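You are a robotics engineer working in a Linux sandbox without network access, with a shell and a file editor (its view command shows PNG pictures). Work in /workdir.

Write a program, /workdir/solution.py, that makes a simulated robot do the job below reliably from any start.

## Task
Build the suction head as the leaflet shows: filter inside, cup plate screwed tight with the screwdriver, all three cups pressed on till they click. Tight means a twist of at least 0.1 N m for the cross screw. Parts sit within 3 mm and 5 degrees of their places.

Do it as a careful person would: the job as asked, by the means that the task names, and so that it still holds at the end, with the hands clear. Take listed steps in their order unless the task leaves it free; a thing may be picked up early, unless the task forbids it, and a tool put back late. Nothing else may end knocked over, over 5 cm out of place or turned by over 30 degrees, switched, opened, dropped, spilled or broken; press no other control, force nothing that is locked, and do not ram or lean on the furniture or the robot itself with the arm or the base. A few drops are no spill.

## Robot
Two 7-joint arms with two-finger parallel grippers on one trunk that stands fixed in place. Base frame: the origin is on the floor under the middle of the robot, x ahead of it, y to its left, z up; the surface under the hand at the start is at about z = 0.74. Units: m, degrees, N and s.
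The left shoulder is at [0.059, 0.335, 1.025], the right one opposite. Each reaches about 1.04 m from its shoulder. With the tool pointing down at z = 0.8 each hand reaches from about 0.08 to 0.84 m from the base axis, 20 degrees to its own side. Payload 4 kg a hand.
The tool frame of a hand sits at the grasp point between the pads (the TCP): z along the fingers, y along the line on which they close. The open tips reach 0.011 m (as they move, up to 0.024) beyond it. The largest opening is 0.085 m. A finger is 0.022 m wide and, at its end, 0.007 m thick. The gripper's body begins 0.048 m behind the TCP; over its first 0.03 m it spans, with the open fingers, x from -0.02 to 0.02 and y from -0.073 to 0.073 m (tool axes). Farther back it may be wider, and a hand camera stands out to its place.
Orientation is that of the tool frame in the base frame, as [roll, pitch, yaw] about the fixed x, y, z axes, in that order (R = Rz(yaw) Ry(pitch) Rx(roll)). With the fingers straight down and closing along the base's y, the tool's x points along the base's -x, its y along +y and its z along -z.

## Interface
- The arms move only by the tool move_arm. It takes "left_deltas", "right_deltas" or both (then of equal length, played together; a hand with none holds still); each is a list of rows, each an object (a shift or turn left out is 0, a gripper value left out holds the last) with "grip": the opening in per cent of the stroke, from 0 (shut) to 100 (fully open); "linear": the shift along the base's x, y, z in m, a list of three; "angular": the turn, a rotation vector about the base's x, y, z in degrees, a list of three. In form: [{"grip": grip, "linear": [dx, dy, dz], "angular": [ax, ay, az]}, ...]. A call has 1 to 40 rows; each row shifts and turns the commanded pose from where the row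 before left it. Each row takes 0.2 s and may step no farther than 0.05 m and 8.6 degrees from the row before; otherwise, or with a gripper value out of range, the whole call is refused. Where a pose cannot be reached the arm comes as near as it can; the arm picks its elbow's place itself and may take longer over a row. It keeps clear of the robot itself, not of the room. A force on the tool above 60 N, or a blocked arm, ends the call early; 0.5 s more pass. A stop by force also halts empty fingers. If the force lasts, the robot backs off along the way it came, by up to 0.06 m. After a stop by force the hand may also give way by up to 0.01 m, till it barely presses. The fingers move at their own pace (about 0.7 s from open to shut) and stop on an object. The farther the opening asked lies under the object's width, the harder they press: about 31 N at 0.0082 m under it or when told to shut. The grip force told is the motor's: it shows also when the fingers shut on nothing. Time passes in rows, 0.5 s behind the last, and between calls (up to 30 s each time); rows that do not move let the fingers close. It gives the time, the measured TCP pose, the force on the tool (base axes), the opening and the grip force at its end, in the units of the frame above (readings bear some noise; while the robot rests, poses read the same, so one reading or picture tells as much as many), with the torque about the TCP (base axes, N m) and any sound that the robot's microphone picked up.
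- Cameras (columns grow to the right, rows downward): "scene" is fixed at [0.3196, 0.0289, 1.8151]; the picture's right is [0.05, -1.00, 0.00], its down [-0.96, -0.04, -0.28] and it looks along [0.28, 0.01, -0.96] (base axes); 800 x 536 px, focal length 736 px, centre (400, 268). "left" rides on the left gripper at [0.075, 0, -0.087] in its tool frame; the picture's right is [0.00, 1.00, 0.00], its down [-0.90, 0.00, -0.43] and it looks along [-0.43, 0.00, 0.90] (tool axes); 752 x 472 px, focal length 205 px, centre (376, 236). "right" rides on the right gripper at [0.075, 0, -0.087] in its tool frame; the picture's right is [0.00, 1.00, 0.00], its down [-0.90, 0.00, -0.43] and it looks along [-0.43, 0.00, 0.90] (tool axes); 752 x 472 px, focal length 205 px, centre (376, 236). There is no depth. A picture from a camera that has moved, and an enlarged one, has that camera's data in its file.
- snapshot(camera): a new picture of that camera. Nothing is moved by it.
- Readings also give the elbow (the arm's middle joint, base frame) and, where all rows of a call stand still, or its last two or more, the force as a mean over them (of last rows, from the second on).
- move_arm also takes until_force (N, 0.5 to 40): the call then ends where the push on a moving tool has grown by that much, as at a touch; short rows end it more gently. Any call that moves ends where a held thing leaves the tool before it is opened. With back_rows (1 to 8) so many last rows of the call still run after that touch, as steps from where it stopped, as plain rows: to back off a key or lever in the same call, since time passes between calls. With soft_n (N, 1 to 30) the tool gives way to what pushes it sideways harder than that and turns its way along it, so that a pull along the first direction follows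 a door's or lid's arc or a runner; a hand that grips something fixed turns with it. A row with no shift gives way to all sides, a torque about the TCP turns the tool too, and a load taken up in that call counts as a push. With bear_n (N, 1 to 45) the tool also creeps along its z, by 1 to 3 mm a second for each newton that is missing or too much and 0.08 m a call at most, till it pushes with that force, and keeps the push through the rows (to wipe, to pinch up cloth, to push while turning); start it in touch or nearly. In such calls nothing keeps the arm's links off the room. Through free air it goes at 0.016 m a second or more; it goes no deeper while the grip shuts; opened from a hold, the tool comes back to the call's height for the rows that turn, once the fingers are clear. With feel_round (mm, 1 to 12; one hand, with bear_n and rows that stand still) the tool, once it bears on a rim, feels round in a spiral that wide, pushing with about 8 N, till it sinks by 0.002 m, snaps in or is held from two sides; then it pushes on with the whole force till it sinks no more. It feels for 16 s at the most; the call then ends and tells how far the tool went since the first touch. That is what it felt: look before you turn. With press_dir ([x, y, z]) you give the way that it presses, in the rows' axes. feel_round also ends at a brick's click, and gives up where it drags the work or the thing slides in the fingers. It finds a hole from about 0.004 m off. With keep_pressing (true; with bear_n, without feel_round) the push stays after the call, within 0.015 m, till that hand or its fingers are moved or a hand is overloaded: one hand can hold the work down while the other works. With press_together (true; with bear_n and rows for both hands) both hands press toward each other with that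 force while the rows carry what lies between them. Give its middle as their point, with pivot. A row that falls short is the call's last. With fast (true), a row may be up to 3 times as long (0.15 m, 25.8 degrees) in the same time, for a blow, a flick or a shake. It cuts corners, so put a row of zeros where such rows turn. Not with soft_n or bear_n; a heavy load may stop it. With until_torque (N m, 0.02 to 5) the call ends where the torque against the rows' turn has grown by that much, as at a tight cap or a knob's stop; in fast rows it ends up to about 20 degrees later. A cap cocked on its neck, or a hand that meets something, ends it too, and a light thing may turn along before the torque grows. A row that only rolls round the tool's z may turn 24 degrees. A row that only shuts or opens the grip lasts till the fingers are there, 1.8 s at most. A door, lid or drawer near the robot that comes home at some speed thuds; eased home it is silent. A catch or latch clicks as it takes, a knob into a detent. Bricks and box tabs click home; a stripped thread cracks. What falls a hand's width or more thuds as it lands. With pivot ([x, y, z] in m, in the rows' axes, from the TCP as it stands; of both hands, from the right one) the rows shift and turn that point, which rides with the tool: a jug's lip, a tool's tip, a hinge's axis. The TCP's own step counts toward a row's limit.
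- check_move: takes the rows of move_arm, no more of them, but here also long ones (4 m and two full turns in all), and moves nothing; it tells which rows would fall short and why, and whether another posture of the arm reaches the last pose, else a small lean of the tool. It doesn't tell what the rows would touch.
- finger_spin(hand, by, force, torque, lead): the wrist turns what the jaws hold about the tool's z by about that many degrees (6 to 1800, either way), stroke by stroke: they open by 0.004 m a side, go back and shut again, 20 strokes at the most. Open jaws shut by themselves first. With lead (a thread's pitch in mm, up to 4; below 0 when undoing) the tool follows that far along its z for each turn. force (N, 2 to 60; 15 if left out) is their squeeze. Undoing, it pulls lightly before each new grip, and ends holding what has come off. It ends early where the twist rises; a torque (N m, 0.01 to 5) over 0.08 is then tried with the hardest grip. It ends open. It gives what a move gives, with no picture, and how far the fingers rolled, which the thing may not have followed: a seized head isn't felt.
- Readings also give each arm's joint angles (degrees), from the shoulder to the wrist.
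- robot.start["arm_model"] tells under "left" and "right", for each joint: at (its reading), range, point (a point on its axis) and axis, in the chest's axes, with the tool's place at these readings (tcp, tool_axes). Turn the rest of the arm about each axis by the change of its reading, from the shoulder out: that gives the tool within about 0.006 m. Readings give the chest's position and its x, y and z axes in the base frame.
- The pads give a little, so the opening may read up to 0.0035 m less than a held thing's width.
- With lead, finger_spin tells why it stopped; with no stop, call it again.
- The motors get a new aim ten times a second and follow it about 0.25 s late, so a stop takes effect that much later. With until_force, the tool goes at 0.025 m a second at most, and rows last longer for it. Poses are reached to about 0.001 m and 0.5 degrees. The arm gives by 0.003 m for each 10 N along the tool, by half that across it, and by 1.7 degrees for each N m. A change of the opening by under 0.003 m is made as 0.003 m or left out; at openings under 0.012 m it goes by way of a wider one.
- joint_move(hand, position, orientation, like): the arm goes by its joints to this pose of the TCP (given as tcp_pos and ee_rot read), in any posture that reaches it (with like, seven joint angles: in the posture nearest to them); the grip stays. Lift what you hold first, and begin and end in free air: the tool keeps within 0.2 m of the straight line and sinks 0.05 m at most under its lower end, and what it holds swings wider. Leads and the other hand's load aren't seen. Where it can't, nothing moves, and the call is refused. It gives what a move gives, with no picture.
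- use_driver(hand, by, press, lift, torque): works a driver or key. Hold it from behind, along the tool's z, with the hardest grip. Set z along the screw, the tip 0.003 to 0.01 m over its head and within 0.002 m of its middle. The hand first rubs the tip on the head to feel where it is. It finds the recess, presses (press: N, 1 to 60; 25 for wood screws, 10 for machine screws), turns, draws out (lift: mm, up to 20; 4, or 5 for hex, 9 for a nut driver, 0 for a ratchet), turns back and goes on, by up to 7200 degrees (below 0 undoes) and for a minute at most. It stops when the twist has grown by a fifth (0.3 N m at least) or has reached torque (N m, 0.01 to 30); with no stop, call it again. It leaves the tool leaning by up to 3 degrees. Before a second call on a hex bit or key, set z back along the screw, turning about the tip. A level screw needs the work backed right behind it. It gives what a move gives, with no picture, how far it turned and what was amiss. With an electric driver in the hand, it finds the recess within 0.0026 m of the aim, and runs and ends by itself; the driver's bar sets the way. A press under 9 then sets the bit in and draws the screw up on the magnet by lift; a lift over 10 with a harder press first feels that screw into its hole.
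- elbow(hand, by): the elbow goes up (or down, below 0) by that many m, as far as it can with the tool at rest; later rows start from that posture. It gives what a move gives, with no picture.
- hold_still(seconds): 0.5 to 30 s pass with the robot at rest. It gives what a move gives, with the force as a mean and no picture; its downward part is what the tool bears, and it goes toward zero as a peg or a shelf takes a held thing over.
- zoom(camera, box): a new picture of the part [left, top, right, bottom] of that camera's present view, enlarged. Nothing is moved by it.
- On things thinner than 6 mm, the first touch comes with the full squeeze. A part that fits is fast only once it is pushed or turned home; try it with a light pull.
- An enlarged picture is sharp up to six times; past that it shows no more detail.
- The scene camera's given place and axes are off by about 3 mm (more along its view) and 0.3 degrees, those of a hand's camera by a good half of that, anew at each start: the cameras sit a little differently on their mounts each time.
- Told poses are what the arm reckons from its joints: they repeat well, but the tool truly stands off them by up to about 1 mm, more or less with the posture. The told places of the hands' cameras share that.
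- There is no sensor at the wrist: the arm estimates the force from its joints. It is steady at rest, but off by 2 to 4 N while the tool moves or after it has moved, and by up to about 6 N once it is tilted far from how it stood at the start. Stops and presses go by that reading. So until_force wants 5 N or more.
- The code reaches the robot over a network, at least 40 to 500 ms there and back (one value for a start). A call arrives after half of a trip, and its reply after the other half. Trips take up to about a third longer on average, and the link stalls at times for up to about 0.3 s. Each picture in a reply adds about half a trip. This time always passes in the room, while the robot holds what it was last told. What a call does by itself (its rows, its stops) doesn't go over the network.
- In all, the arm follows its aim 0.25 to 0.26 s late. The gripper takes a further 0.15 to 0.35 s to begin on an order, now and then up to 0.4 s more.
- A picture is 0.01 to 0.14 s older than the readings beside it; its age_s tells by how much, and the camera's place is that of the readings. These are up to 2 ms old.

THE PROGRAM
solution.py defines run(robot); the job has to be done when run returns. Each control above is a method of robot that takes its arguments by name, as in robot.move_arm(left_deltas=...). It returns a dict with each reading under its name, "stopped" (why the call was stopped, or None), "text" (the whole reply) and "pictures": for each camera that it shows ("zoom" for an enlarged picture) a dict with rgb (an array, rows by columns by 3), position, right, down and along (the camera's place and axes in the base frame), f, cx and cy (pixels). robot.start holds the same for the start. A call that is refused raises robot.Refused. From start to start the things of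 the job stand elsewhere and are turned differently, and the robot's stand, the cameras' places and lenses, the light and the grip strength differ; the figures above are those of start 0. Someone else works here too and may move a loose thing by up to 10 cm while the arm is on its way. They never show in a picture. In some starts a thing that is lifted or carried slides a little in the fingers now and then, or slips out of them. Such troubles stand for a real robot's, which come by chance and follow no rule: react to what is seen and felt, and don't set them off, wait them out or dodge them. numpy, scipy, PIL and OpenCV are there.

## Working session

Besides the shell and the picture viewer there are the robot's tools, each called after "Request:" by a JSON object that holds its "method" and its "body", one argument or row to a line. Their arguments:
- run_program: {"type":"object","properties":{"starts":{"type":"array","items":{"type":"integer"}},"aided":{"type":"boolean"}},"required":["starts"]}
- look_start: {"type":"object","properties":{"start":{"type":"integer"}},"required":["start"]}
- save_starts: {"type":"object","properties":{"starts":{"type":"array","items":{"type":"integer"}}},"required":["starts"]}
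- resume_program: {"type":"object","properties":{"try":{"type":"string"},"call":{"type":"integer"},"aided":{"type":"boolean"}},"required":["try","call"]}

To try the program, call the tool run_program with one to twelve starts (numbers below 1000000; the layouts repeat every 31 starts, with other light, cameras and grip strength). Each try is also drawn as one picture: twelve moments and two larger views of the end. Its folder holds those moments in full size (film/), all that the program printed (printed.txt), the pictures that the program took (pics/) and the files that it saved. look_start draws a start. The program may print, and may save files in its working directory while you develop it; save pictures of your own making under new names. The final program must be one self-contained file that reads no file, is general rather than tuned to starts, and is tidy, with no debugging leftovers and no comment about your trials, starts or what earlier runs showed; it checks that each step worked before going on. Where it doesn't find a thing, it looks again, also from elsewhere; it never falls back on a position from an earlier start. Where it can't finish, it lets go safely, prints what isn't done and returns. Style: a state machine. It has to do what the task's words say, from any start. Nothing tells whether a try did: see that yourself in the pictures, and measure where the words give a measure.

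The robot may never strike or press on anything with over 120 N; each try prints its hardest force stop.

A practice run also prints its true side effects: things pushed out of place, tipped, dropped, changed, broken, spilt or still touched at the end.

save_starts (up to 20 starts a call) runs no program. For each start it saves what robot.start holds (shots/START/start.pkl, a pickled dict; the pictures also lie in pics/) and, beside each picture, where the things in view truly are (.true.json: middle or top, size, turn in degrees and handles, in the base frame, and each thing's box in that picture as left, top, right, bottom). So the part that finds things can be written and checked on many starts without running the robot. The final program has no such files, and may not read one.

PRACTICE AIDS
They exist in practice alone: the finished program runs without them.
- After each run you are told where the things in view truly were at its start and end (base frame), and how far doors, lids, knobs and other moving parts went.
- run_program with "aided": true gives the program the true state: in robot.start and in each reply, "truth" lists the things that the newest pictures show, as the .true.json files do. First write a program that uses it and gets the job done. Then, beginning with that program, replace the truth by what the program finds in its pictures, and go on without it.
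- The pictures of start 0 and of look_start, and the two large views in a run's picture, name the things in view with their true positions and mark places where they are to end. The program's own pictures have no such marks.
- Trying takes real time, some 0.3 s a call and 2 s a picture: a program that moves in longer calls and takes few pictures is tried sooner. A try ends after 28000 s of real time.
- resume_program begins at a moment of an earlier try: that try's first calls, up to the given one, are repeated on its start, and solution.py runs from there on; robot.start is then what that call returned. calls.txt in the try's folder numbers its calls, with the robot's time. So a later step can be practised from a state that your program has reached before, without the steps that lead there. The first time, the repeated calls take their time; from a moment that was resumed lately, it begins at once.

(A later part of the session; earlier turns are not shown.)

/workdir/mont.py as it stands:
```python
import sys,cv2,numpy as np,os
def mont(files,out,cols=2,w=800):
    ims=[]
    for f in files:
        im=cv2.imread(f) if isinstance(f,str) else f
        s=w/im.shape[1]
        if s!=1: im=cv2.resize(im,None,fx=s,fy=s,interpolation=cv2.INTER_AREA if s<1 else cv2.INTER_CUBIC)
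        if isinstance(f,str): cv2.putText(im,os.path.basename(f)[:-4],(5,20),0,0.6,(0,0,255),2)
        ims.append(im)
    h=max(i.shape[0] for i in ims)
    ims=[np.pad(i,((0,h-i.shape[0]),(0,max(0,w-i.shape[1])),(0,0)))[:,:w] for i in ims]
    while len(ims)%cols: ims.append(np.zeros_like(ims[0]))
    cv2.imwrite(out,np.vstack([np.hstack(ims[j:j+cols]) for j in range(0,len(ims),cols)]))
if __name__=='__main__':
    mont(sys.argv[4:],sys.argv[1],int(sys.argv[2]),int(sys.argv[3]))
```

View /workdir/v/a.png

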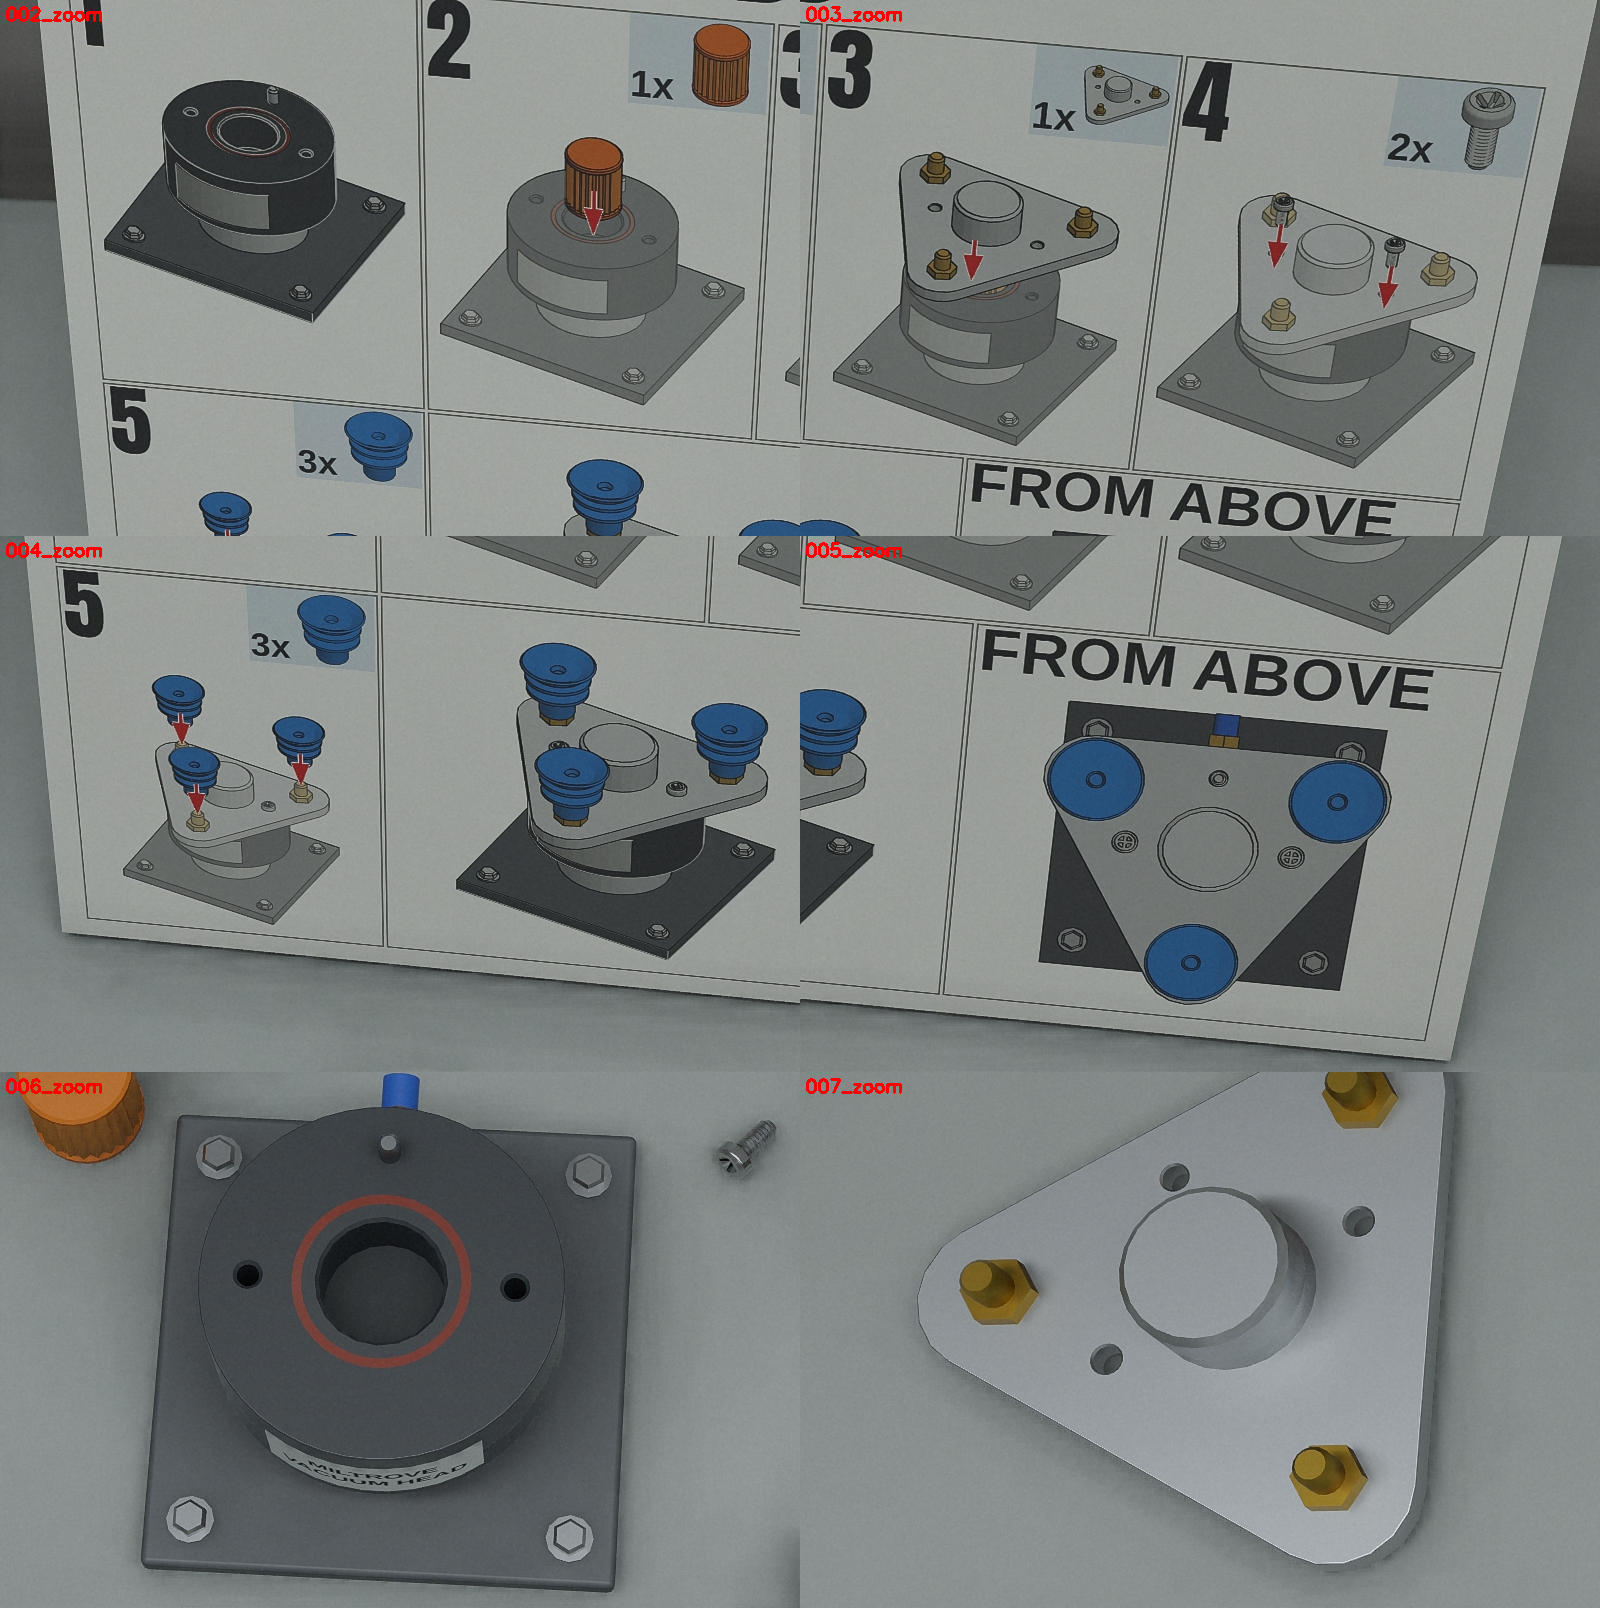

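```bash
mkdir -p /workdir/dev; cd /workdir; cat > dev/base.py <<'EOF'
import numpy as np, cv2, time, pickle
from scipy.spatial.transform import Rotation as Rot
np.set_printoptions(precision=4,suppress=True,linewidth=200)
DOWN=np.diag([-1.,1.,-1.])
def rot(axis,deg):
    a=np.asarray(axis,float); return Rot.from_rotvec(a/np.linalg.norm(a)*np.radians(deg)).as_matrix()
def down(yaw=0): return rot([0,0,1],yaw)@DOWN
class B:
    def __init__(s,robot):
        s.r=robot; s.st=dict(robot.start); s.n=0
    def upd(s,r):
        s.n+=1
        for k,v in r.items():
            s.st[k]=v
        if r.get('stopped'): print('STOPPED',r['stopped'])
        return r
    def pose(s,h):
        return np.array(s.st[h+'_tcp_pos']),Rot.from_euler('xyz',s.st[h+'_ee_rot'],degrees=True).as_matrix()
    def rows(s,h,p,R,step=0.04,ang=8,grip=None):
        p0,R0=s.pose(h)
        if p is None:p=p0
        if R is None:R=R0
        d=np.asarray(p)-p0; w=Rot.from_matrix(R@R0.T).as_rotvec(degrees=True)
        n=int(max(1,np.ceil(np.linalg.norm(d)/step),np.ceil(np.linalg.norm(w)/ang)))
        row={'linear':(d/n).tolist(),'angular':(w/n).tolist()}
        if grip is not None: row['grip']=float(np.clip(grip/0.085*100,0,100))
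        return [row]*n
    def go(s,h,p=None,R=None,grip=None,step=0.04,ang=8,**kw):
        rows=s.rows(h,p,R,step,ang,grip)
        for i in range(0,len(rows),40):
            r=s.upd(s.r.move_arm(**{h+'_deltas':rows[i:i+40]},**kw))
            if r['stopped']:break
        return r
    def grip(s,h,w):
        return s.upd(s.r.move_arm(**{h+'_deltas':[{'grip':float(np.clip(w/0.085*100,0,100))}]}))
    def show(s,h,tag=''):
        print(tag,'#%d'%s.n,h,s.st[h+'_tcp_pos'],s.st[h+'_ee_rot'],'F',s.st[h+'_wrist_force'],'T',s.st[h+'_torque'],'open',s.st[h+'_opening'],s.st[h+'_gripper_force'],'q',s.st[h+'_joint angles'])
    def snap(s,c):
        r=s.upd(s.r.snapshot(camera=c)); return r['pictures'][c]
    def cam(s,c):
        if c=='scene': return s.r.start['pictures']['scene'] 
        p,R=s.pose(c)
        return dict(position=p+R@[0.075,0,-0.087],right=R@[0,1,0],down=R@[-0.9026,0,-0.4305],along=R@[-0.4305,0,0.9026],f=204.7,cx=376,cy=236)
    def zoom(s,c,P,k=6):
        cam=s.cam(c); u,v=proj(cam,P)
        W,H=(800,536) if c=='scene' else (752,472)
        w,h=W/k,H/k
        l=np.clip(u-w/2,0,W-w); t=np.clip(v-h/2,0,H-h)
        r=s.upd(s.r.zoom(camera=c,box=[float(l),float(t),float(l+w),float(t+h)])); return r['pictures']['zoom']
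def proj(c,P):
    d=np.asarray(P,float)-c['position']; z=d@c['along']
    return np.stack([c['cx']+c['f']*(d@c['right'])/z,c['cy']+c['f']*(d@c['down'])/z],-1)
def ray(c,uv):
    uv=np.asarray(uv,float)
    return np.asarray(c['along'])+((uv[...,:1]-c['cx'])*np.asarray(c['right'])+(uv[...,1:]-c['cy'])*np.asarray(c['down']))/c['f']
def onz(c,uv,z):
    d=ray(c,uv); return c['position']+d*(z-c['position'][2])/d[...,2:]
EOF
cat > solution.py <<'EOF'
import sys; sys.path.insert(0,'/workdir/dev')
from base import *
def run(robot):
    b=B(robot)
    b.go('right',[0.38,-0.42,1.08],down())
    H=np.array([0.595,0.09,0.80])
    b.go('left',[0.65,0.09,0.90],down()); b.show('left')
    b.snap('left'); b.zoom('left',H,2); b.zoom('left',[0.665,-0.007,0.744],6); b.zoom('left',[0.667, 0.181, 0.759],5)
    for yaw in (-90,90):
        R=down(yaw)
        b.go('left',[0.6,0.09,0.90]-R@[0.05,0,0],R); b.show('left')
        b.zoom('left',H,2)
    b.go('left',[0.5,0.09,0.90],down()); b.show('left')
    b.zoom('left',H,3)
    b.go('left',[0.5,0.09,0.90],down()); b.show('left')
    b.go('left',[0.68,0.457,0.88],down()); b.show('left')
    b.zoom('left',[0.606,0.457,0.755],2)
    b.go('left',[0.52,0.457,0.80],down()); b.show('left')
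    b.zoom('left',[0.606,0.457,0.755],3)
    b.go('left',[0.45,0.40,1.0],down()); b.show('left')
    b.go('right',[0.62,-0.128,0.88],down()); b.show('right')
    b.zoom('right',[0.551,-0.128,0.755],2)
    b.zoom('right',[0.566,-0.22,0.755],6)
    b.zoom('right',[0.705,-0.194,0.758],6)
    b.go('right',[0.72,-0.12,0.85],down()); b.show('right')
    b.zoom('right',[0.65,-0.12,0.755],1.6)
    b.zoom('right',[0.722,-0.047,0.744],6)
    b.go('right',[0.57,-0.30,0.85],down()); b.show('right')
    b.go('right',[0.57,-0.30,0.77],down()); b.show('right')
    b.zoom('right',[0.644,-0.278,0.758],6)
    b.go('right',[0.57,-0.30,0.90],down(),grip=0); b.show('right')
    b.grip('right',0)
    b.snap('right')
    p,R=b.pose('right')
    b.zoom('right',p+R@[0,0,0.015],5)
    print(robot.check_move(right_deltas=[{'angular':[90,0,0]}]))
    print(robot.check_move(right_deltas=[{'angular':[0,-90,0]},{'linear':[0.6,0,0]}]))
EOF
```

```text
(no output)
```

Request:
{"method": "run_program", "body": {
  "starts": [0],
  "aided": true
}}

```text
start 0: the program ran to its end; ended at 35 s after 34 calls; force stops 0; side effects: none; picture: runs/004_start0/film.png
truly, at the start (base frame, m): air filter middle [0.667, 0.181, 0.759], turned -29.0 degrees; cup plate middle [0.606, 0.457, 0.755], turned -56.0 degrees; cross screw middle [0.722, -0.047, 0.744], turned -29.0 degrees; cross screw middle [0.665, -0.007, 0.744], turned 11.0 degrees; suction cup middle [0.644, -0.278, 0.758], turned 31.0 degrees; suction cup middle [0.727, 0.158, 0.758], turned 92.0 degrees; suction cup middle [0.705, -0.194, 0.758], turned -172.0 degrees; cross screwdriver middle [0.551, -0.128, 0.755], turned -81.0 degrees
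truly, at the end (base frame, m): air filter middle [0.667, 0.181, 0.759], turned -29.0 degrees; cup plate middle [0.606, 0.457, 0.755], turned -56.0 degrees; cross screw middle [0.722, -0.047, 0.744], turned -29.0 degrees; cross screw middle [0.665, -0.007, 0.744], turned 11.0 degrees; suction cup middle [0.644, -0.278, 0.758], turned 31.0 degrees; suction cup middle [0.727, 0.158, 0.758], turned 92.0 degrees; suction cup middle [0.705, -0.194, 0.758], turned -172.0 degrees; cross screwdriver middle [0.551, -0.128, 0.755], turned -81.0 degrees
screw', 'centre': [0.722, -0.047, 0.744], 'size': [0.011, 0.011, 0.018], 'yaw': -29.0, 'tilt': 78, 'foot_top_z': [0.736, 0.753]}, {'name': 'cross screw', 'centre': [0.665, -0.007, 0.744], 'size': [0.011, 0.011, 0.018], 'yaw': 11.0, 'tilt': 78, 'foot_top_z': [0.736, 0.753]}, {'name': 'suction cup', 'centre': [0.644, -0.278, 0.758], 'size': [0.04, 0.038, 0.036], 'yaw': 31.0, 'tilt': 0, 'foot_top_z': [0.74, 0.776]}, {'name': 'suction cup', 'centre': [0.727, 0.158, 0.758], 'size': [0.04, 0.038, 0.036], 'yaw': 92.0, 'tilt': 0, 'foot_top_z': [0.74, 0.776]}, {'name': 'suction cup', 'centre': [0.705, -0.194, 0.758], 'size': [0.04, 0.038, 0.036], 'yaw': -172.0, 'tilt': 0, 'foot_top_z': [0.74, 0.776]}, {'name': 'cross screwdriver', 'centre': [0.551, -0.128, 0.755], 'size': [0.204, 0.034, 0.031], 'yaw': -81.0, 'tilt': 0, 'foot_top_z': [0.74, 0.771], 'handles': [[0.542, -0.073, 0.755]]}], 'pictures': {}}
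{'stopped': None, 'text': 'right hand would fall short: row 1, 2 (row 1: joint 4 at its end (1 is at the shoulder); short by 0.001 m and 26.0 degrees; no clear posture reaches the last pose from here)', 'right hand would fall short': 'row 1, 2 (row 1: joint 4 at its end (1 is at the shoulder); short by 0.001 m and 26.0 degrees; no clear posture reaches the last pose from here)', 'truth': [{'name': 'air filter', 'centre': [0.667, 0.181, 0.759], 'size': [0.032, 0.032, 0.038], 'yaw': -29.0, 'tilt': 0, 'foot_top_z': [0.74, 0.778]}, {'name': 'cup plate', 'centre': [0.606, 0.457, 0.755], 'size': [0.143, 0.13, 0.03], 'yaw': -56.0, 'tilt': 0, 'foot_top_z': [0.74, 0.77]}, {'name': 'cross screw', 'centre': [0.722, -0.047, 0.744], 'size': [0.011, 0.011, 0.018], 'yaw': -29.0, 'tilt': 78, 'foot_top_z': [0.736, 0.753]}, {'name': 'cross screw', 'centre': [0.665, -0.007, 0.744], 'size': [0.011, 0.011, 0.018], 'yaw': 11.0, 'tilt': 78, 'foot_top_z': [0.736, 0.753]}, {'name': 'suction cup', 'centre': [0.644, -0.278, 0.758], 'size': [0.04, 0.038, 0.036], 'yaw': 31.0, 'tilt': 0, 'foot_top_z': [0.74, 0.776]}, {'name': 'suction cup', 'centre': [0.727, 0.158, 0.758], 'size': [0.04, 0.038, 0.036], 'yaw': 92.0, 'tilt': 0, 'foot_top_z': [0.74, 0.776]}, {'name': 'suction cup', 'centre': [0.705, -0.194, 0.758], 'size': [0.04, 0.038, 0.036], 'yaw': -172.0, 'tilt': 0, 'foot_top_z': [0.74, 0.776]}, {'name': 'cross screwdriver', 'centre': [0.551, -0.128, 0.755], 'size': [0.204, 0.034, 0.031], 'yaw': -81.0, 'tilt': 0, 'foot_top_z': [0.74, 0.771], 'handles': [[0.542, -0.073, 0.755]]}], 'pictures': {}}
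```

```bash
cd /workdir; cut -c1-260 runs/004_start0/printed.txt; ls runs/004_start0/pics/*.png; P=runs/004_start0/pics; python3 mont.py v/a.png 3 600 $(ls $P/*.png | sed -n 4,12p);  python3 mont.py v/b.png 3 600 $(ls $P/*.png | sed -n 13,22p)
```

```text
 #2 left [0.6499, 0.0896, 0.8996] [179.9, -0.2, 180.0] F [-0.6, 0.1, 1.3] T [-0.04, 0.16, 0.1] open 0.0851 0.1 q [10.0, 56.2, -33.8, 50.5, 28.0, 80.0, 144.1]
 #7 left [0.6178, 0.0595, 0.8996] [-180.0, 0.2, 123.8] F [0.9, -0.1, 0.3] T [-0.05, 0.17, 0.11] open 0.0851 0.0 q [3.6, 80.8, -107.4, 56.2, 91.9, 109.3, 175.3]
 #9 left [0.6006, 0.1391, 0.8998] [-179.8, 0.1, -90.1] F [-0.4, -0.2, 0.8] T [-0.03, 0.04, -0.02] open 0.0851 0.1 q [-10.1, 69.9, -87.9, 69.5, 70.6, 95.0, 30.3]
 #11 left [0.5001, 0.0897, 0.8997] [180.0, 0.1, -179.9] F [0.2, -0.3, 0.3] T [0.06, 0.12, 0.06] open 0.0851 0.1 q [-7.6, 73.7, -99.4, 86.5, 74.2, 99.9, 98.2]
 #13 left [0.5001, 0.0899, 0.9002] [-180.0, 0.1, -179.7] F [-0.3, -1.3, 1.5] T [0.15, 0.08, -0.03] open 0.0851 0.1 q [-7.7, 72.8, -98.2, 86.4, 73.2, 98.9, 98.5]
 #14 left [0.6796, 0.4579, 0.8796] [179.9, -0.2, 179.7] F [-0.5, -1.8, 0.7] T [0.04, -0.08, 0.11] open 0.0851 0.0 q [-33.7, 77.0, -93.4, 53.1, 81.5, 100.7, 159.8]
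 #16 left [0.5202, 0.4569, 0.8011] [179.9, 0.0, 179.7] F [0.4, 0.2, 0.6] T [0.0, 0.28, 0.19] open 0.0851 0.0 q [-54.0, 82.4, -94.2, 97.2, 82.0, 93.2, 136.5]
 #18 left [0.45, 0.3994, 1.0] [179.8, 0.1, -179.8] F [0.0, -0.3, 0.6] T [-0.11, 0.12, 0.09] open 0.0851 0.1 q [-56.4, 57.3, -104.9, 96.8, 55.6, 98.7, 132.3]
 #19 right [0.6198, -0.1287, 0.8804] [-179.9, 0.0, -179.9] F [1.8, 0.6, -0.8] T [-0.09, 0.36, 0.12] open 0.0851 0.0 q [-1.3, 55.8, -49.6, 65.2, 40.6, 75.5, 135.8]
 #23 right [0.7197, -0.1206, 0.8495] [-179.9, -0.2, -179.9] F [1.5, 0.3, 0.0] T [-0.03, 0.07, 0.04] open 0.0851 0.0 q [8.1, 70.2, -45.8, 31.4, 42.5, 87.1, 150.1]
 #26 right [0.5694, -0.3, 0.8508] [180.0, 0.2, -180.0] F [0.8, -0.1, -0.7] T [0.08, 0.17, -0.01] open 0.0851 0.0 q [-25.1, 49.9, -51.7, 88.3, 42.5, 62.8, 143.4]
 #27 right [0.5709, -0.2997, 0.7694] [180.0, -0.1, 179.7] F [0.2, 0.7, -0.9] T [0.02, 0.05, -0.04] open 0.0851 0.0 q [-22.6, 56.6, -46.2, 91.1, 48.0, 54.0, 139.2]
 #29 right [0.5704, -0.2994, 0.8996] [180.0, 0.0, -179.8] F [1.4, -0.1, -0.9] T [0.0, 0.29, 0.15] open 0.0 22.2 q [-25.9, 46.8, -54.6, 84.3, 39.4, 69.4, 146.0]
{'stopped': None, 'text': 'every row is in reach', 'every row is in reach': '', 'truth': [{'name': 'air filter', 'centre': [0.667, 0.181, 0.759], 'size': [0.032, 0.032, 0.038], 'yaw': -29.0, 'tilt': 0, 'foot_top_z': [0.74, 0.778]}, {'name': 'cup plate', 'centr
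{'stopped': None, 'text': 'right hand would fall short: row 1, 2 (row 1: joint 4 at its end (1 is at the shoulder); short by 0.001 m and 26.0 degrees; no clear posture reaches the last pose from here)', 'right hand would fall short': 'row 1, 2 (row 1: joint 4 
runs/004_start0/pics/000_left.png
runs/004_start0/pics/000_right.png
runs/004_start0/pics/000_scene.png
runs/004_start0/pics/003_left.png
runs/004_start0/pics/004_zoom.png
runs/004_start0/pics/005_zoom.png
runs/004_start0/pics/006_zoom.png
runs/004_start0/pics/009_zoom.png
runs/004_start0/pics/011_zoom.png
runs/004_start0/pics/014_zoom.png
runs/004_start0/pics/017_zoom.png
runs/004_start0/pics/020_zoom.png
runs/004_start0/pics/024_zoom.png
runs/004_start0/pics/025_zoom.png
runs/004_start0/pics/026_zoom.png
runs/004_start0/pics/028_zoom.png
runs/004_start0/pics/029_zoom.png
runs/004_start0/pics/033_zoom.png
runs/004_start0/pics/036_right.png
runs/004_start0/pics/037_zoom.png
```

View /workdir/v/a.png

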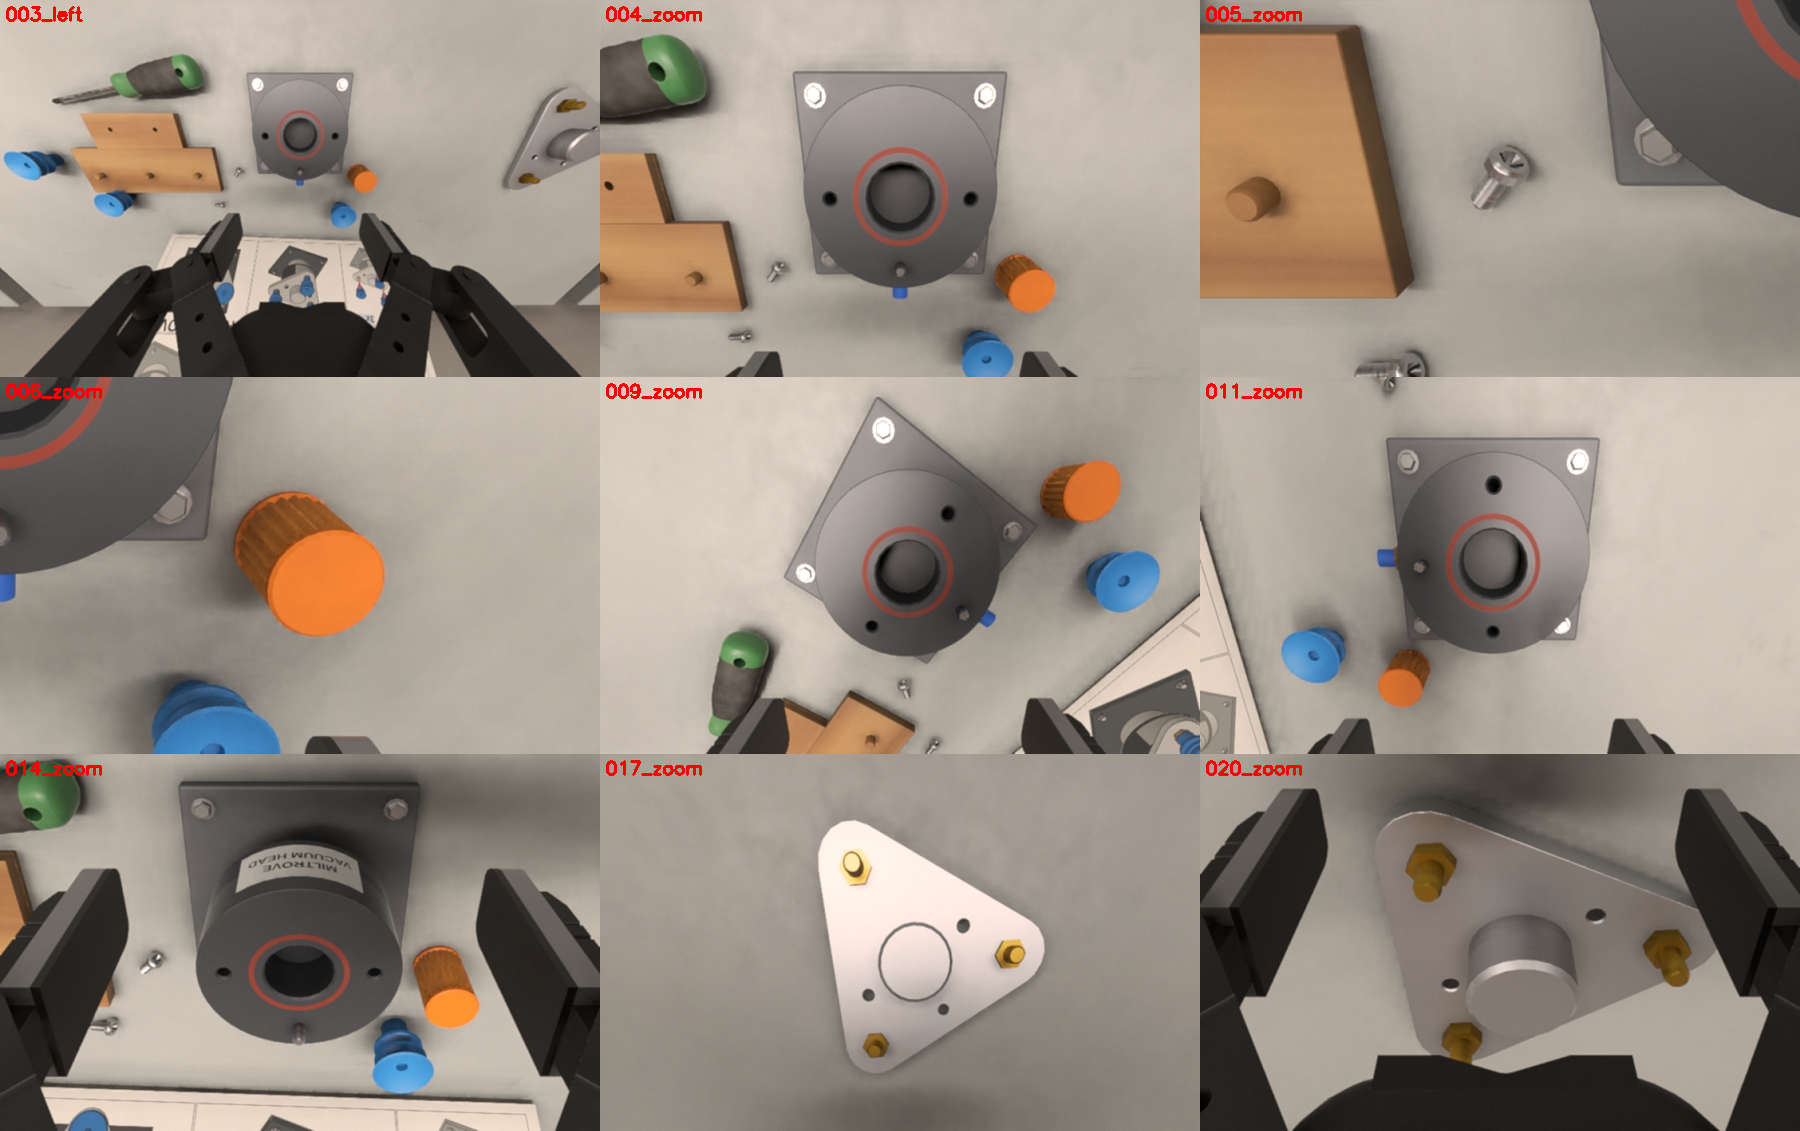

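View /workdir/v/b.png

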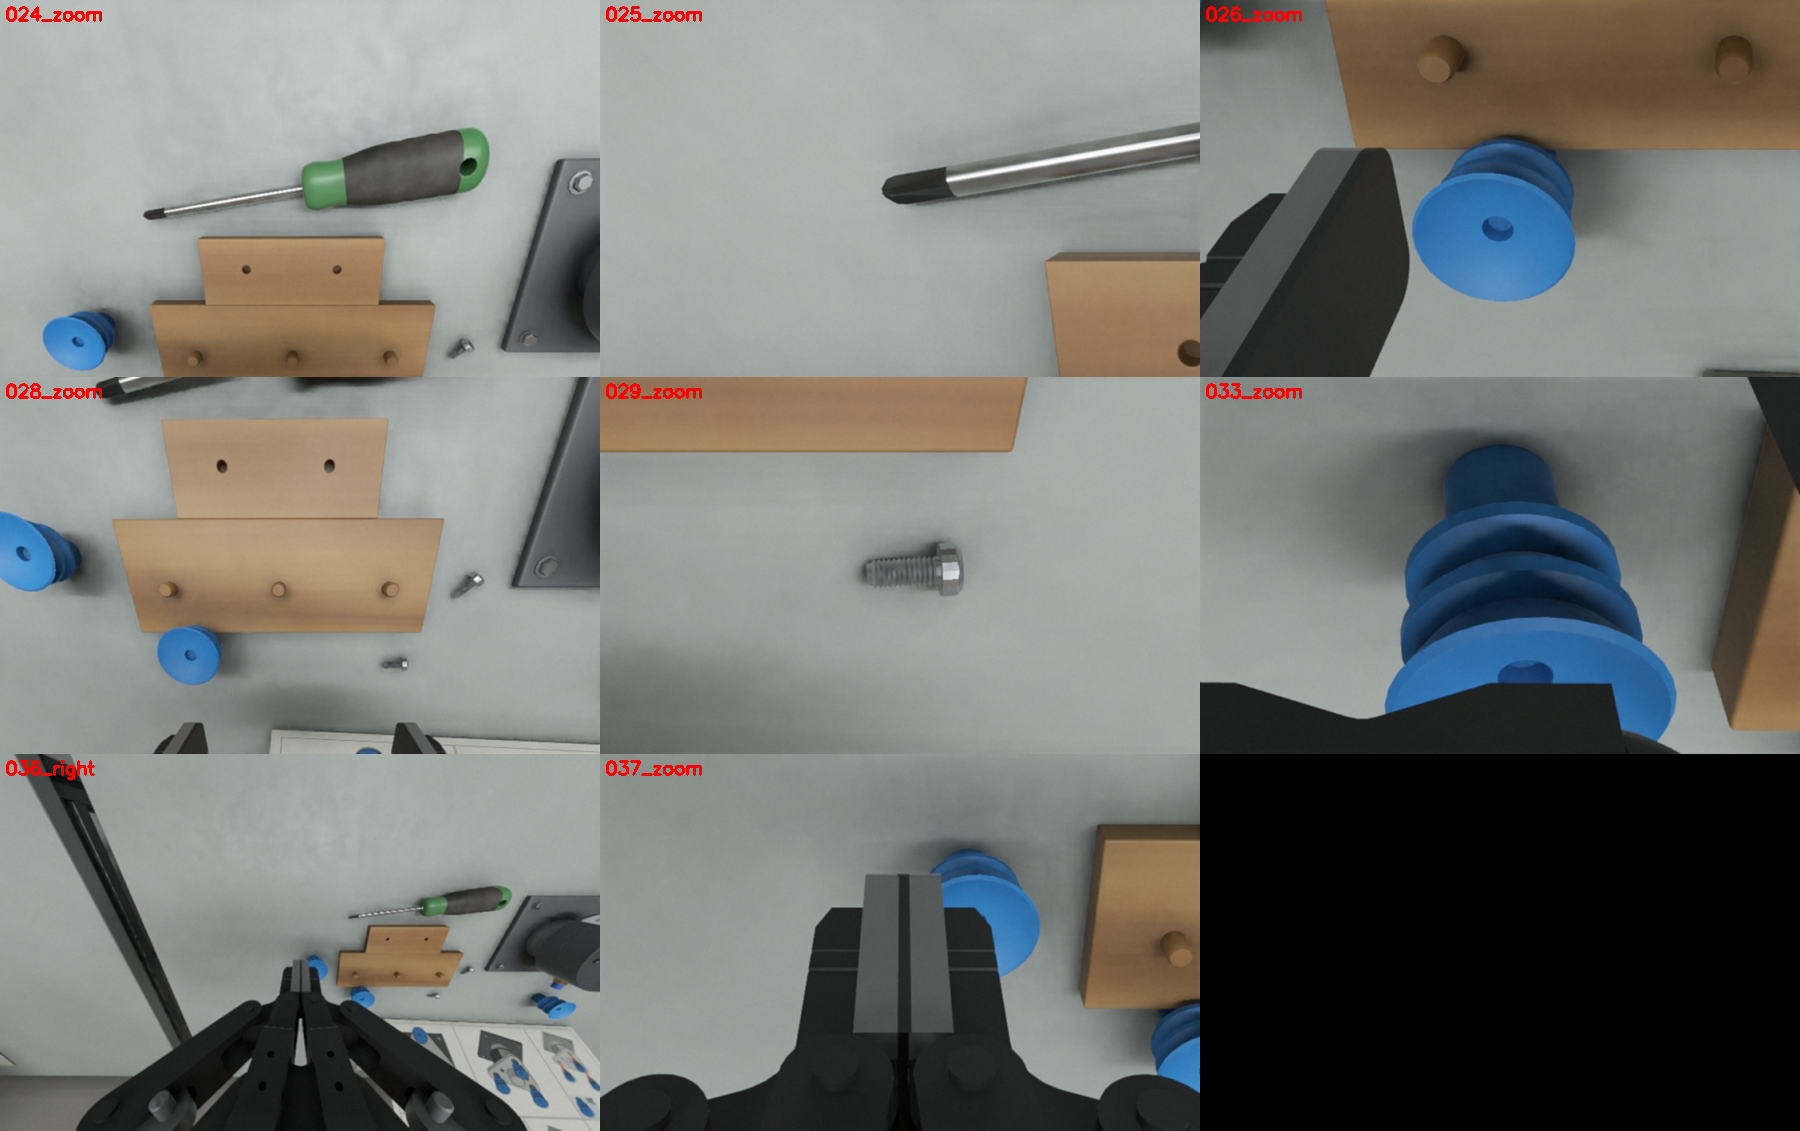

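```bash
cd /workdir; cat > dev/an.py <<'EOF'
import sys,json,glob; sys.path.insert(0,'/workdir/dev'); sys.path.insert(0,'/workdir')
from base import *
from scipy.optimize import least_squares
from mont import mont
def load(f):
    f=f[:-4] if f.endswith('.png') else f
    c={k:(np.array(v) if isinstance(v,list) else v) for k,v in json.load(open(f+'.json')).items()}
    c['rgb']=cv2.imread(f+'.png')[...,::-1].copy(); return c
def rect(c,ctr,z,half,res,grid=0.01):
    n=int(2*half/res); g=(np.arange(n)-n/2+.5)*res
    X,Y=np.meshgrid(-g,-g,indexing='ij')
    P=np.stack([ctr[0]+X,ctr[1]+Y,np.full_like(X,z)],-1)
    uv=proj(c,P).astype(np.float32)-.5
    im=cv2.remap(c['rgb'],uv[...,0],uv[...,1],cv2.INTER_LINEAR)[...,::-1].copy()
    if grid:
        for k in range(-int(half/grid),int(half/grid)+1):
            i=int(n/2+k*grid/res)
            if 0<=i<n:
                col=(0,255,255) if k else (0,0,255)
                im[i,::4]=col; im[::4,i]=col
    return im
def tri(cs,uvs):
    A=np.zeros((3,3));b=np.zeros(3)
    for c,uv in zip(cs,uvs):
        d=ray(c,uv);d/=np.linalg.norm(d);M=np.eye(3)-np.outer(d,d);A+=M;b+=M@c['position']
    return np.linalg.solve(A,b)
EOF
cat > dev/m1.py <<'EOF'
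from an import *
P='/workdir/runs/004_start0/pics/'
cs=[load(P+n+'_zoom') for n in('004','009','011','014')]
pts=[]
for c in cs:
    im=c['rgb'].astype(float); red=im[...,0]-np.maximum(im[...,1],im[...,2])
    m=((red>35)&(im[...,1]-im[...,2]<25)).astype(np.uint8)
    n,l,st,ce=cv2.connectedComponentsWithStats(m); k=1+np.argmax(st[1:,4])
    cn,h=cv2.findContours((l==k).astype(np.uint8),cv2.RETR_CCOMP,cv2.CHAIN_APPROX_NONE)
    cn=sorted(cn,key=len)[-2:]
    pts.append([q[:,0]+.5 for q in cn])
def res(x):
    out=[]
    for c,pp in zip(cs,pts):
        R=np.stack([c['right'],c['down'],c['along']],1)
        c2=dict(c); c2['position']=c['position']+R@x[5:8]; R2=R@Rot.from_rotvec(x[8:11]).as_matrix()
        c2['right'],c2['down'],c2['along']=R2.T
        for q,r in zip(pp,x[3:5]):
            out.append((np.linalg.norm(onz(c2,q,x[2])[:,:2]-x[:2],axis=1)-r)/0.0003/np.sqrt(len(q)/4))
    out+= [x[5:8]/0.0017,x[8:11]/0.003]
    return np.concatenate(out)
s=least_squares(res,[0.6,0.09,0.8,0.02,0.023,0,0,0,0,0,0]); print(s.x,s.cost)
mont([rect(c,s.x[:2],s.x[2],0.07,0.0002) for c in cs],'/workdir/v/a.png',2,700)
import json
for i in range(21):
    seen=[]
    for c in ('scene','left','right'):
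        for t in json.load(open(f'/workdir/shots/{i}/pics/000_{c}.true.json'))['things']:
            key=(t['name'],tuple(t['centre']))
            if key not in seen:
                seen.append(key)
                z={'air filter':(.759,0),'cup plate':(.755,0),'cross screw':(.744,78),'suction cup':(.758,0),'cross screwdriver':(.755,0)}.get(t['name'])
                sh=min(np.hypot(t['centre'][0]-.059,t['centre'][1]-s_*.335) for s_ in(1,-1))
                if z!=(t['centre'][2],t['tilt']) or sh>0.72: print(i,t['name'],t['centre'],t['yaw'],t['tilt'],t['foot_top_z'],round(sh,3))
EOF
cd dev; python3 m1.py
```

```text
[ 0.5999  0.0898  0.8169  0.0211  0.0236 -0.0003  0.0015  0.0005 -0.0011 -0.0013  0.0025] 6.266594669689956
0 cross screw [0.722, -0.047, 0.744] -29.0 78 [0.736, 0.753] 0.723
1 cross screw [0.911, -0.092, 0.744] 107.0 78 [0.736, 0.753] 0.886
1 suction cup [0.771, 0.047, 0.758] -75.0 0 [0.74, 0.776] 0.768
2 suction cup [0.753, 0.137, 0.758] -82.0 0 [0.74, 0.776] 0.722
3 suction cup [0.772, -0.203, 0.758] 158.0 0 [0.74, 0.776] 0.725
4 cross screw [0.753, 0.072, 0.744] -84.0 78 [0.736, 0.753] 0.742
5 suction cup [0.747, -0.019, 0.758] -118.0 0 [0.74, 0.776] 0.757
6 cross screw [0.755, 0.054, 0.744] 133.0 78 [0.736, 0.753] 0.751
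7 cross screw [0.831, -0.282, 0.744] -63.0 78 [0.736, 0.753] 0.774
7 cross screw [0.768, -0.181, 0.744] 140.0 78 [0.736, 0.753] 0.726
7 suction cup [0.689, -0.167, 0.77] -178.0 0 [0.752, 0.788] 0.652
8 cross screw [0.728, -0.012, 0.744] 26.0 78 [0.736, 0.753] 0.743
8 suction cup [0.757, 0.044, 0.758] 89.0 0 [0.74, 0.776] 0.756
9 suction cup [0.639, -0.114, 0.77] 58.0 0 [0.752, 0.788] 0.621
10 cross screw [0.771, -0.168, 0.744] 13.0 78 [0.736, 0.753] 0.731
10 cross screw [0.786, -0.237, 0.744] -36.0 78 [0.736, 0.753] 0.734
11 cross screw [0.763, 0.098, 0.744] -57.0 78 [0.736, 0.753] 0.743
11 suction cup [0.567, 0.185, 0.756] -2.0 67 [0.728, 0.783] 0.53
12 suction cup [0.749, -0.006, 0.758] -155.0 0 [0.74, 0.776] 0.764
12 leaflet [0.896, 0.07, 0.873] -89.0 0 [0.74, 1.005] 0.878
13 cross screw [0.742, 0.052, 0.744] -111.0 78 [0.736, 0.753] 0.739
13 suction cup [0.76, 0.098, 0.758] -95.0 0 [0.74, 0.776] 0.74
13 suction cup [0.664, -0.082, 0.77] -144.0 0 [0.752, 0.788] 0.656
15 suction cup [0.767, -0.268, 0.756] -88.0 78 [0.726, 0.786] 0.711
15 suction cup [0.609, -0.153, 0.756] -98.0 76 [0.725, 0.787] 0.579
16 leaflet [0.861, 0.217, 0.873] -93.0 0 [0.74, 1.005] 0.811
17 suction cup [0.728, 0.002, 0.758] -112.0 0 [0.74, 0.776] 0.747
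17 suction cup [0.682, -0.122, 0.77] -105.0 0 [0.752, 0.788] 0.658
18 air filter [0.703, -0.003, 0.759] -68.0 0 [0.74, 0.778] 0.725
18 cross screw [0.798, -0.186, 0.744] -44.0 78 [0.736, 0.753] 0.754
18 suction cup [0.597, -0.11, 0.77] 50.0 0 [0.752, 0.788] 0.583
19 suction cup [0.641, -0.029, 0.77] 100.0 0 [0.752, 0.788] 0.658
20 cross screw [0.736, 0.053, 0.744] 104.0 78 [0.736, 0.753] 0.733
20 cross screw [0.768, 0.132, 0.744] 97.0 78 [0.736, 0.753] 0.737
20 suction cup [0.684, -0.046, 0.77] -178.0 0 [0.752, 0.788] 0.689
20 suction cup [0.777, -0.184, 0.758] 172.0 0 [0.74, 0.776] 0.734
```

View /workdir/v/a.png

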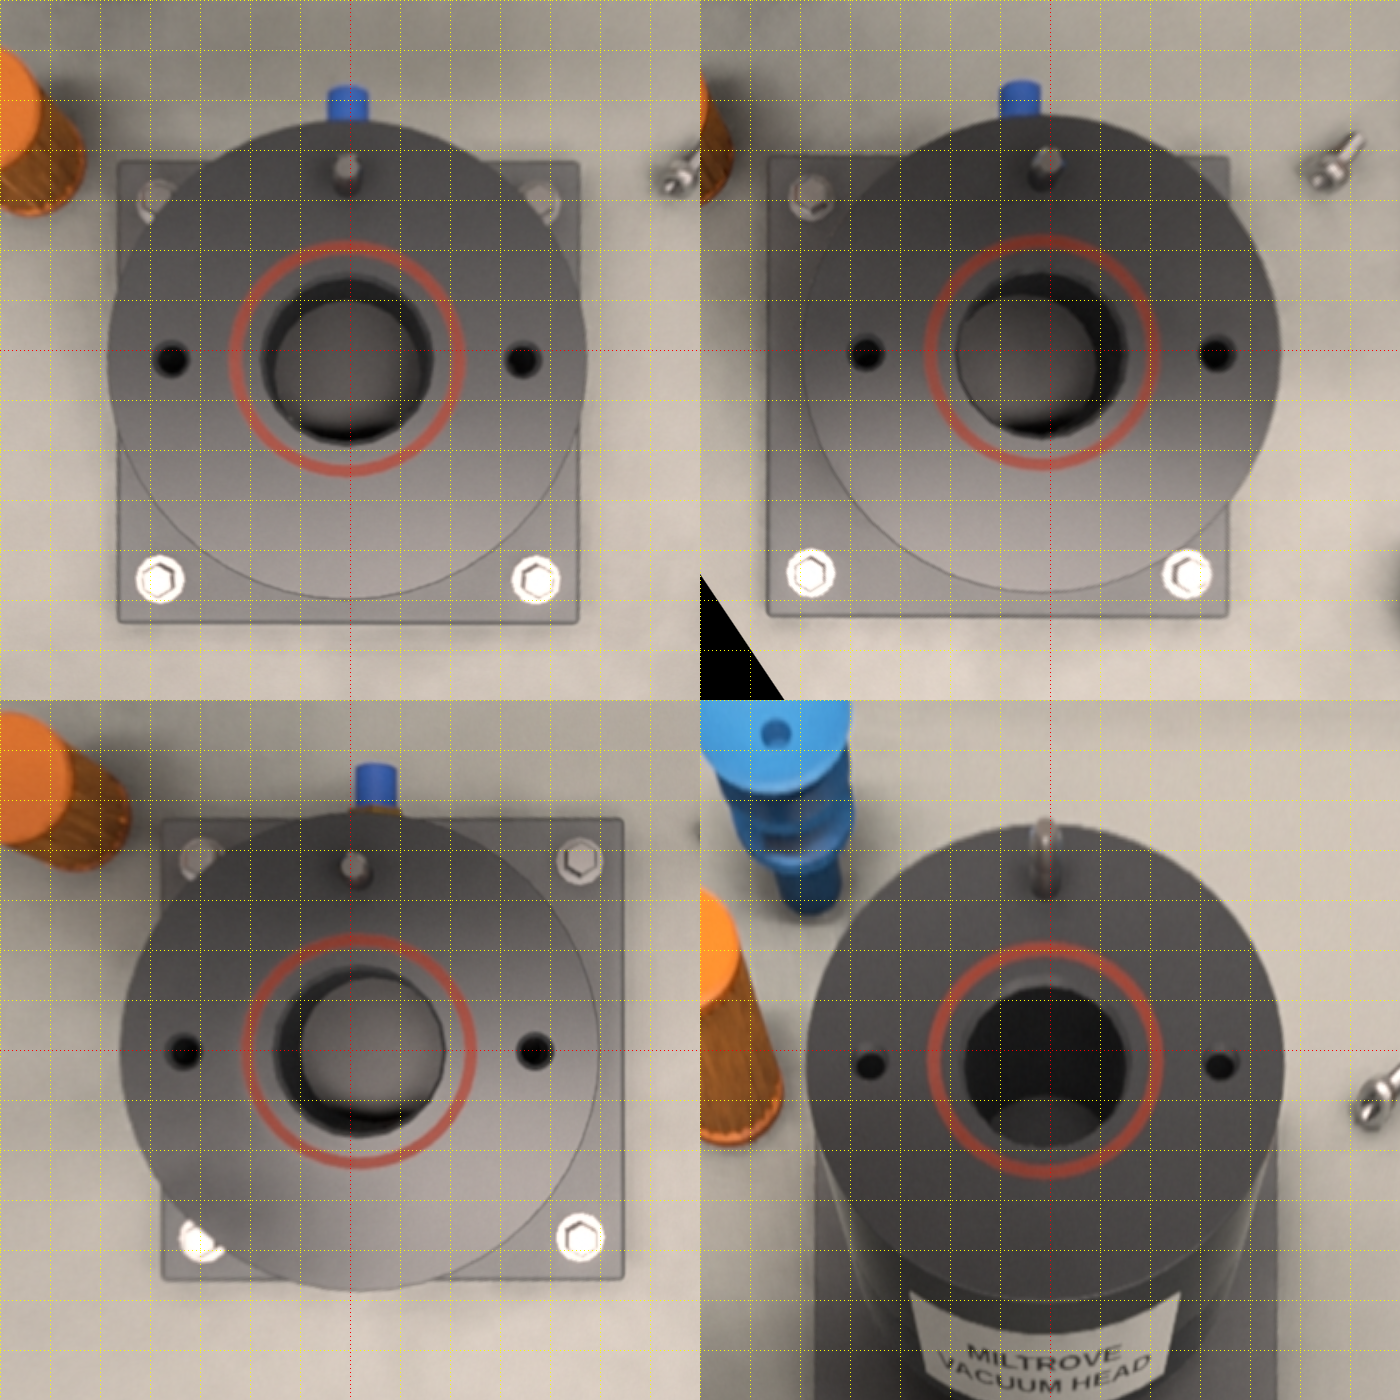

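```bash
cd /workdir/dev; cat > m2.py <<'EOF'
from an import *
P='/workdir/runs/004_start0/pics/'
def cor(c,x=np.array([-0.0003,0.0015,0.0005,-0.0011,-0.0013,0.0025])):
    R=np.stack([c['right'],c['down'],c['along']],1)
    c2=dict(c); c2['position']=c['position']+R@x[:3]; R2=R@Rot.from_rotvec(x[3:]).as_matrix()
    c2['right'],c2['down'],c2['along']=R2.T; return c2
a,b=cor(load(P+'017_zoom')),cor(load(P+'020_zoom'))
s=752/600
def T(p,q): return tri([a,b],[np.array(p)*s,np.array(q)*s])
print('holes',T([963-600,926-754],[1595-1200,915-754]),T([868-600,995-754],[1450-1200,984-754]))
print('nip',T([853-600,862-754],[1428-1200,890-754]),T([1015-600,955-754],[1678-1200,976-754]))
print('boss',T([915-600,962-754],[1522-1200,1002-754]))
ims=[rect(a,[0.6,0.455],0.748,0.09,0.00025),rect(load(P+'029_zoom'),[0.722,-0.047],0.744,0.02,0.00006,0.002),rect(load(P+'024_zoom'),[0.551,-0.128],0.755,0.11,0.0003),rect(load(P+'028_zoom'),[0.64,-0.12],0.752,0.11,0.0003)]
mont(ims,'/workdir/v/a.png',2,720)
EOF
python3 m2.py
```

```text
holes [0.5995 0.494  0.7498] [0.6384 0.4355 0.7501]
nip [0.5702 0.433  0.7652] [0.6149 0.523  0.7646]
boss [0.6177 0.4648 0.7724]
```

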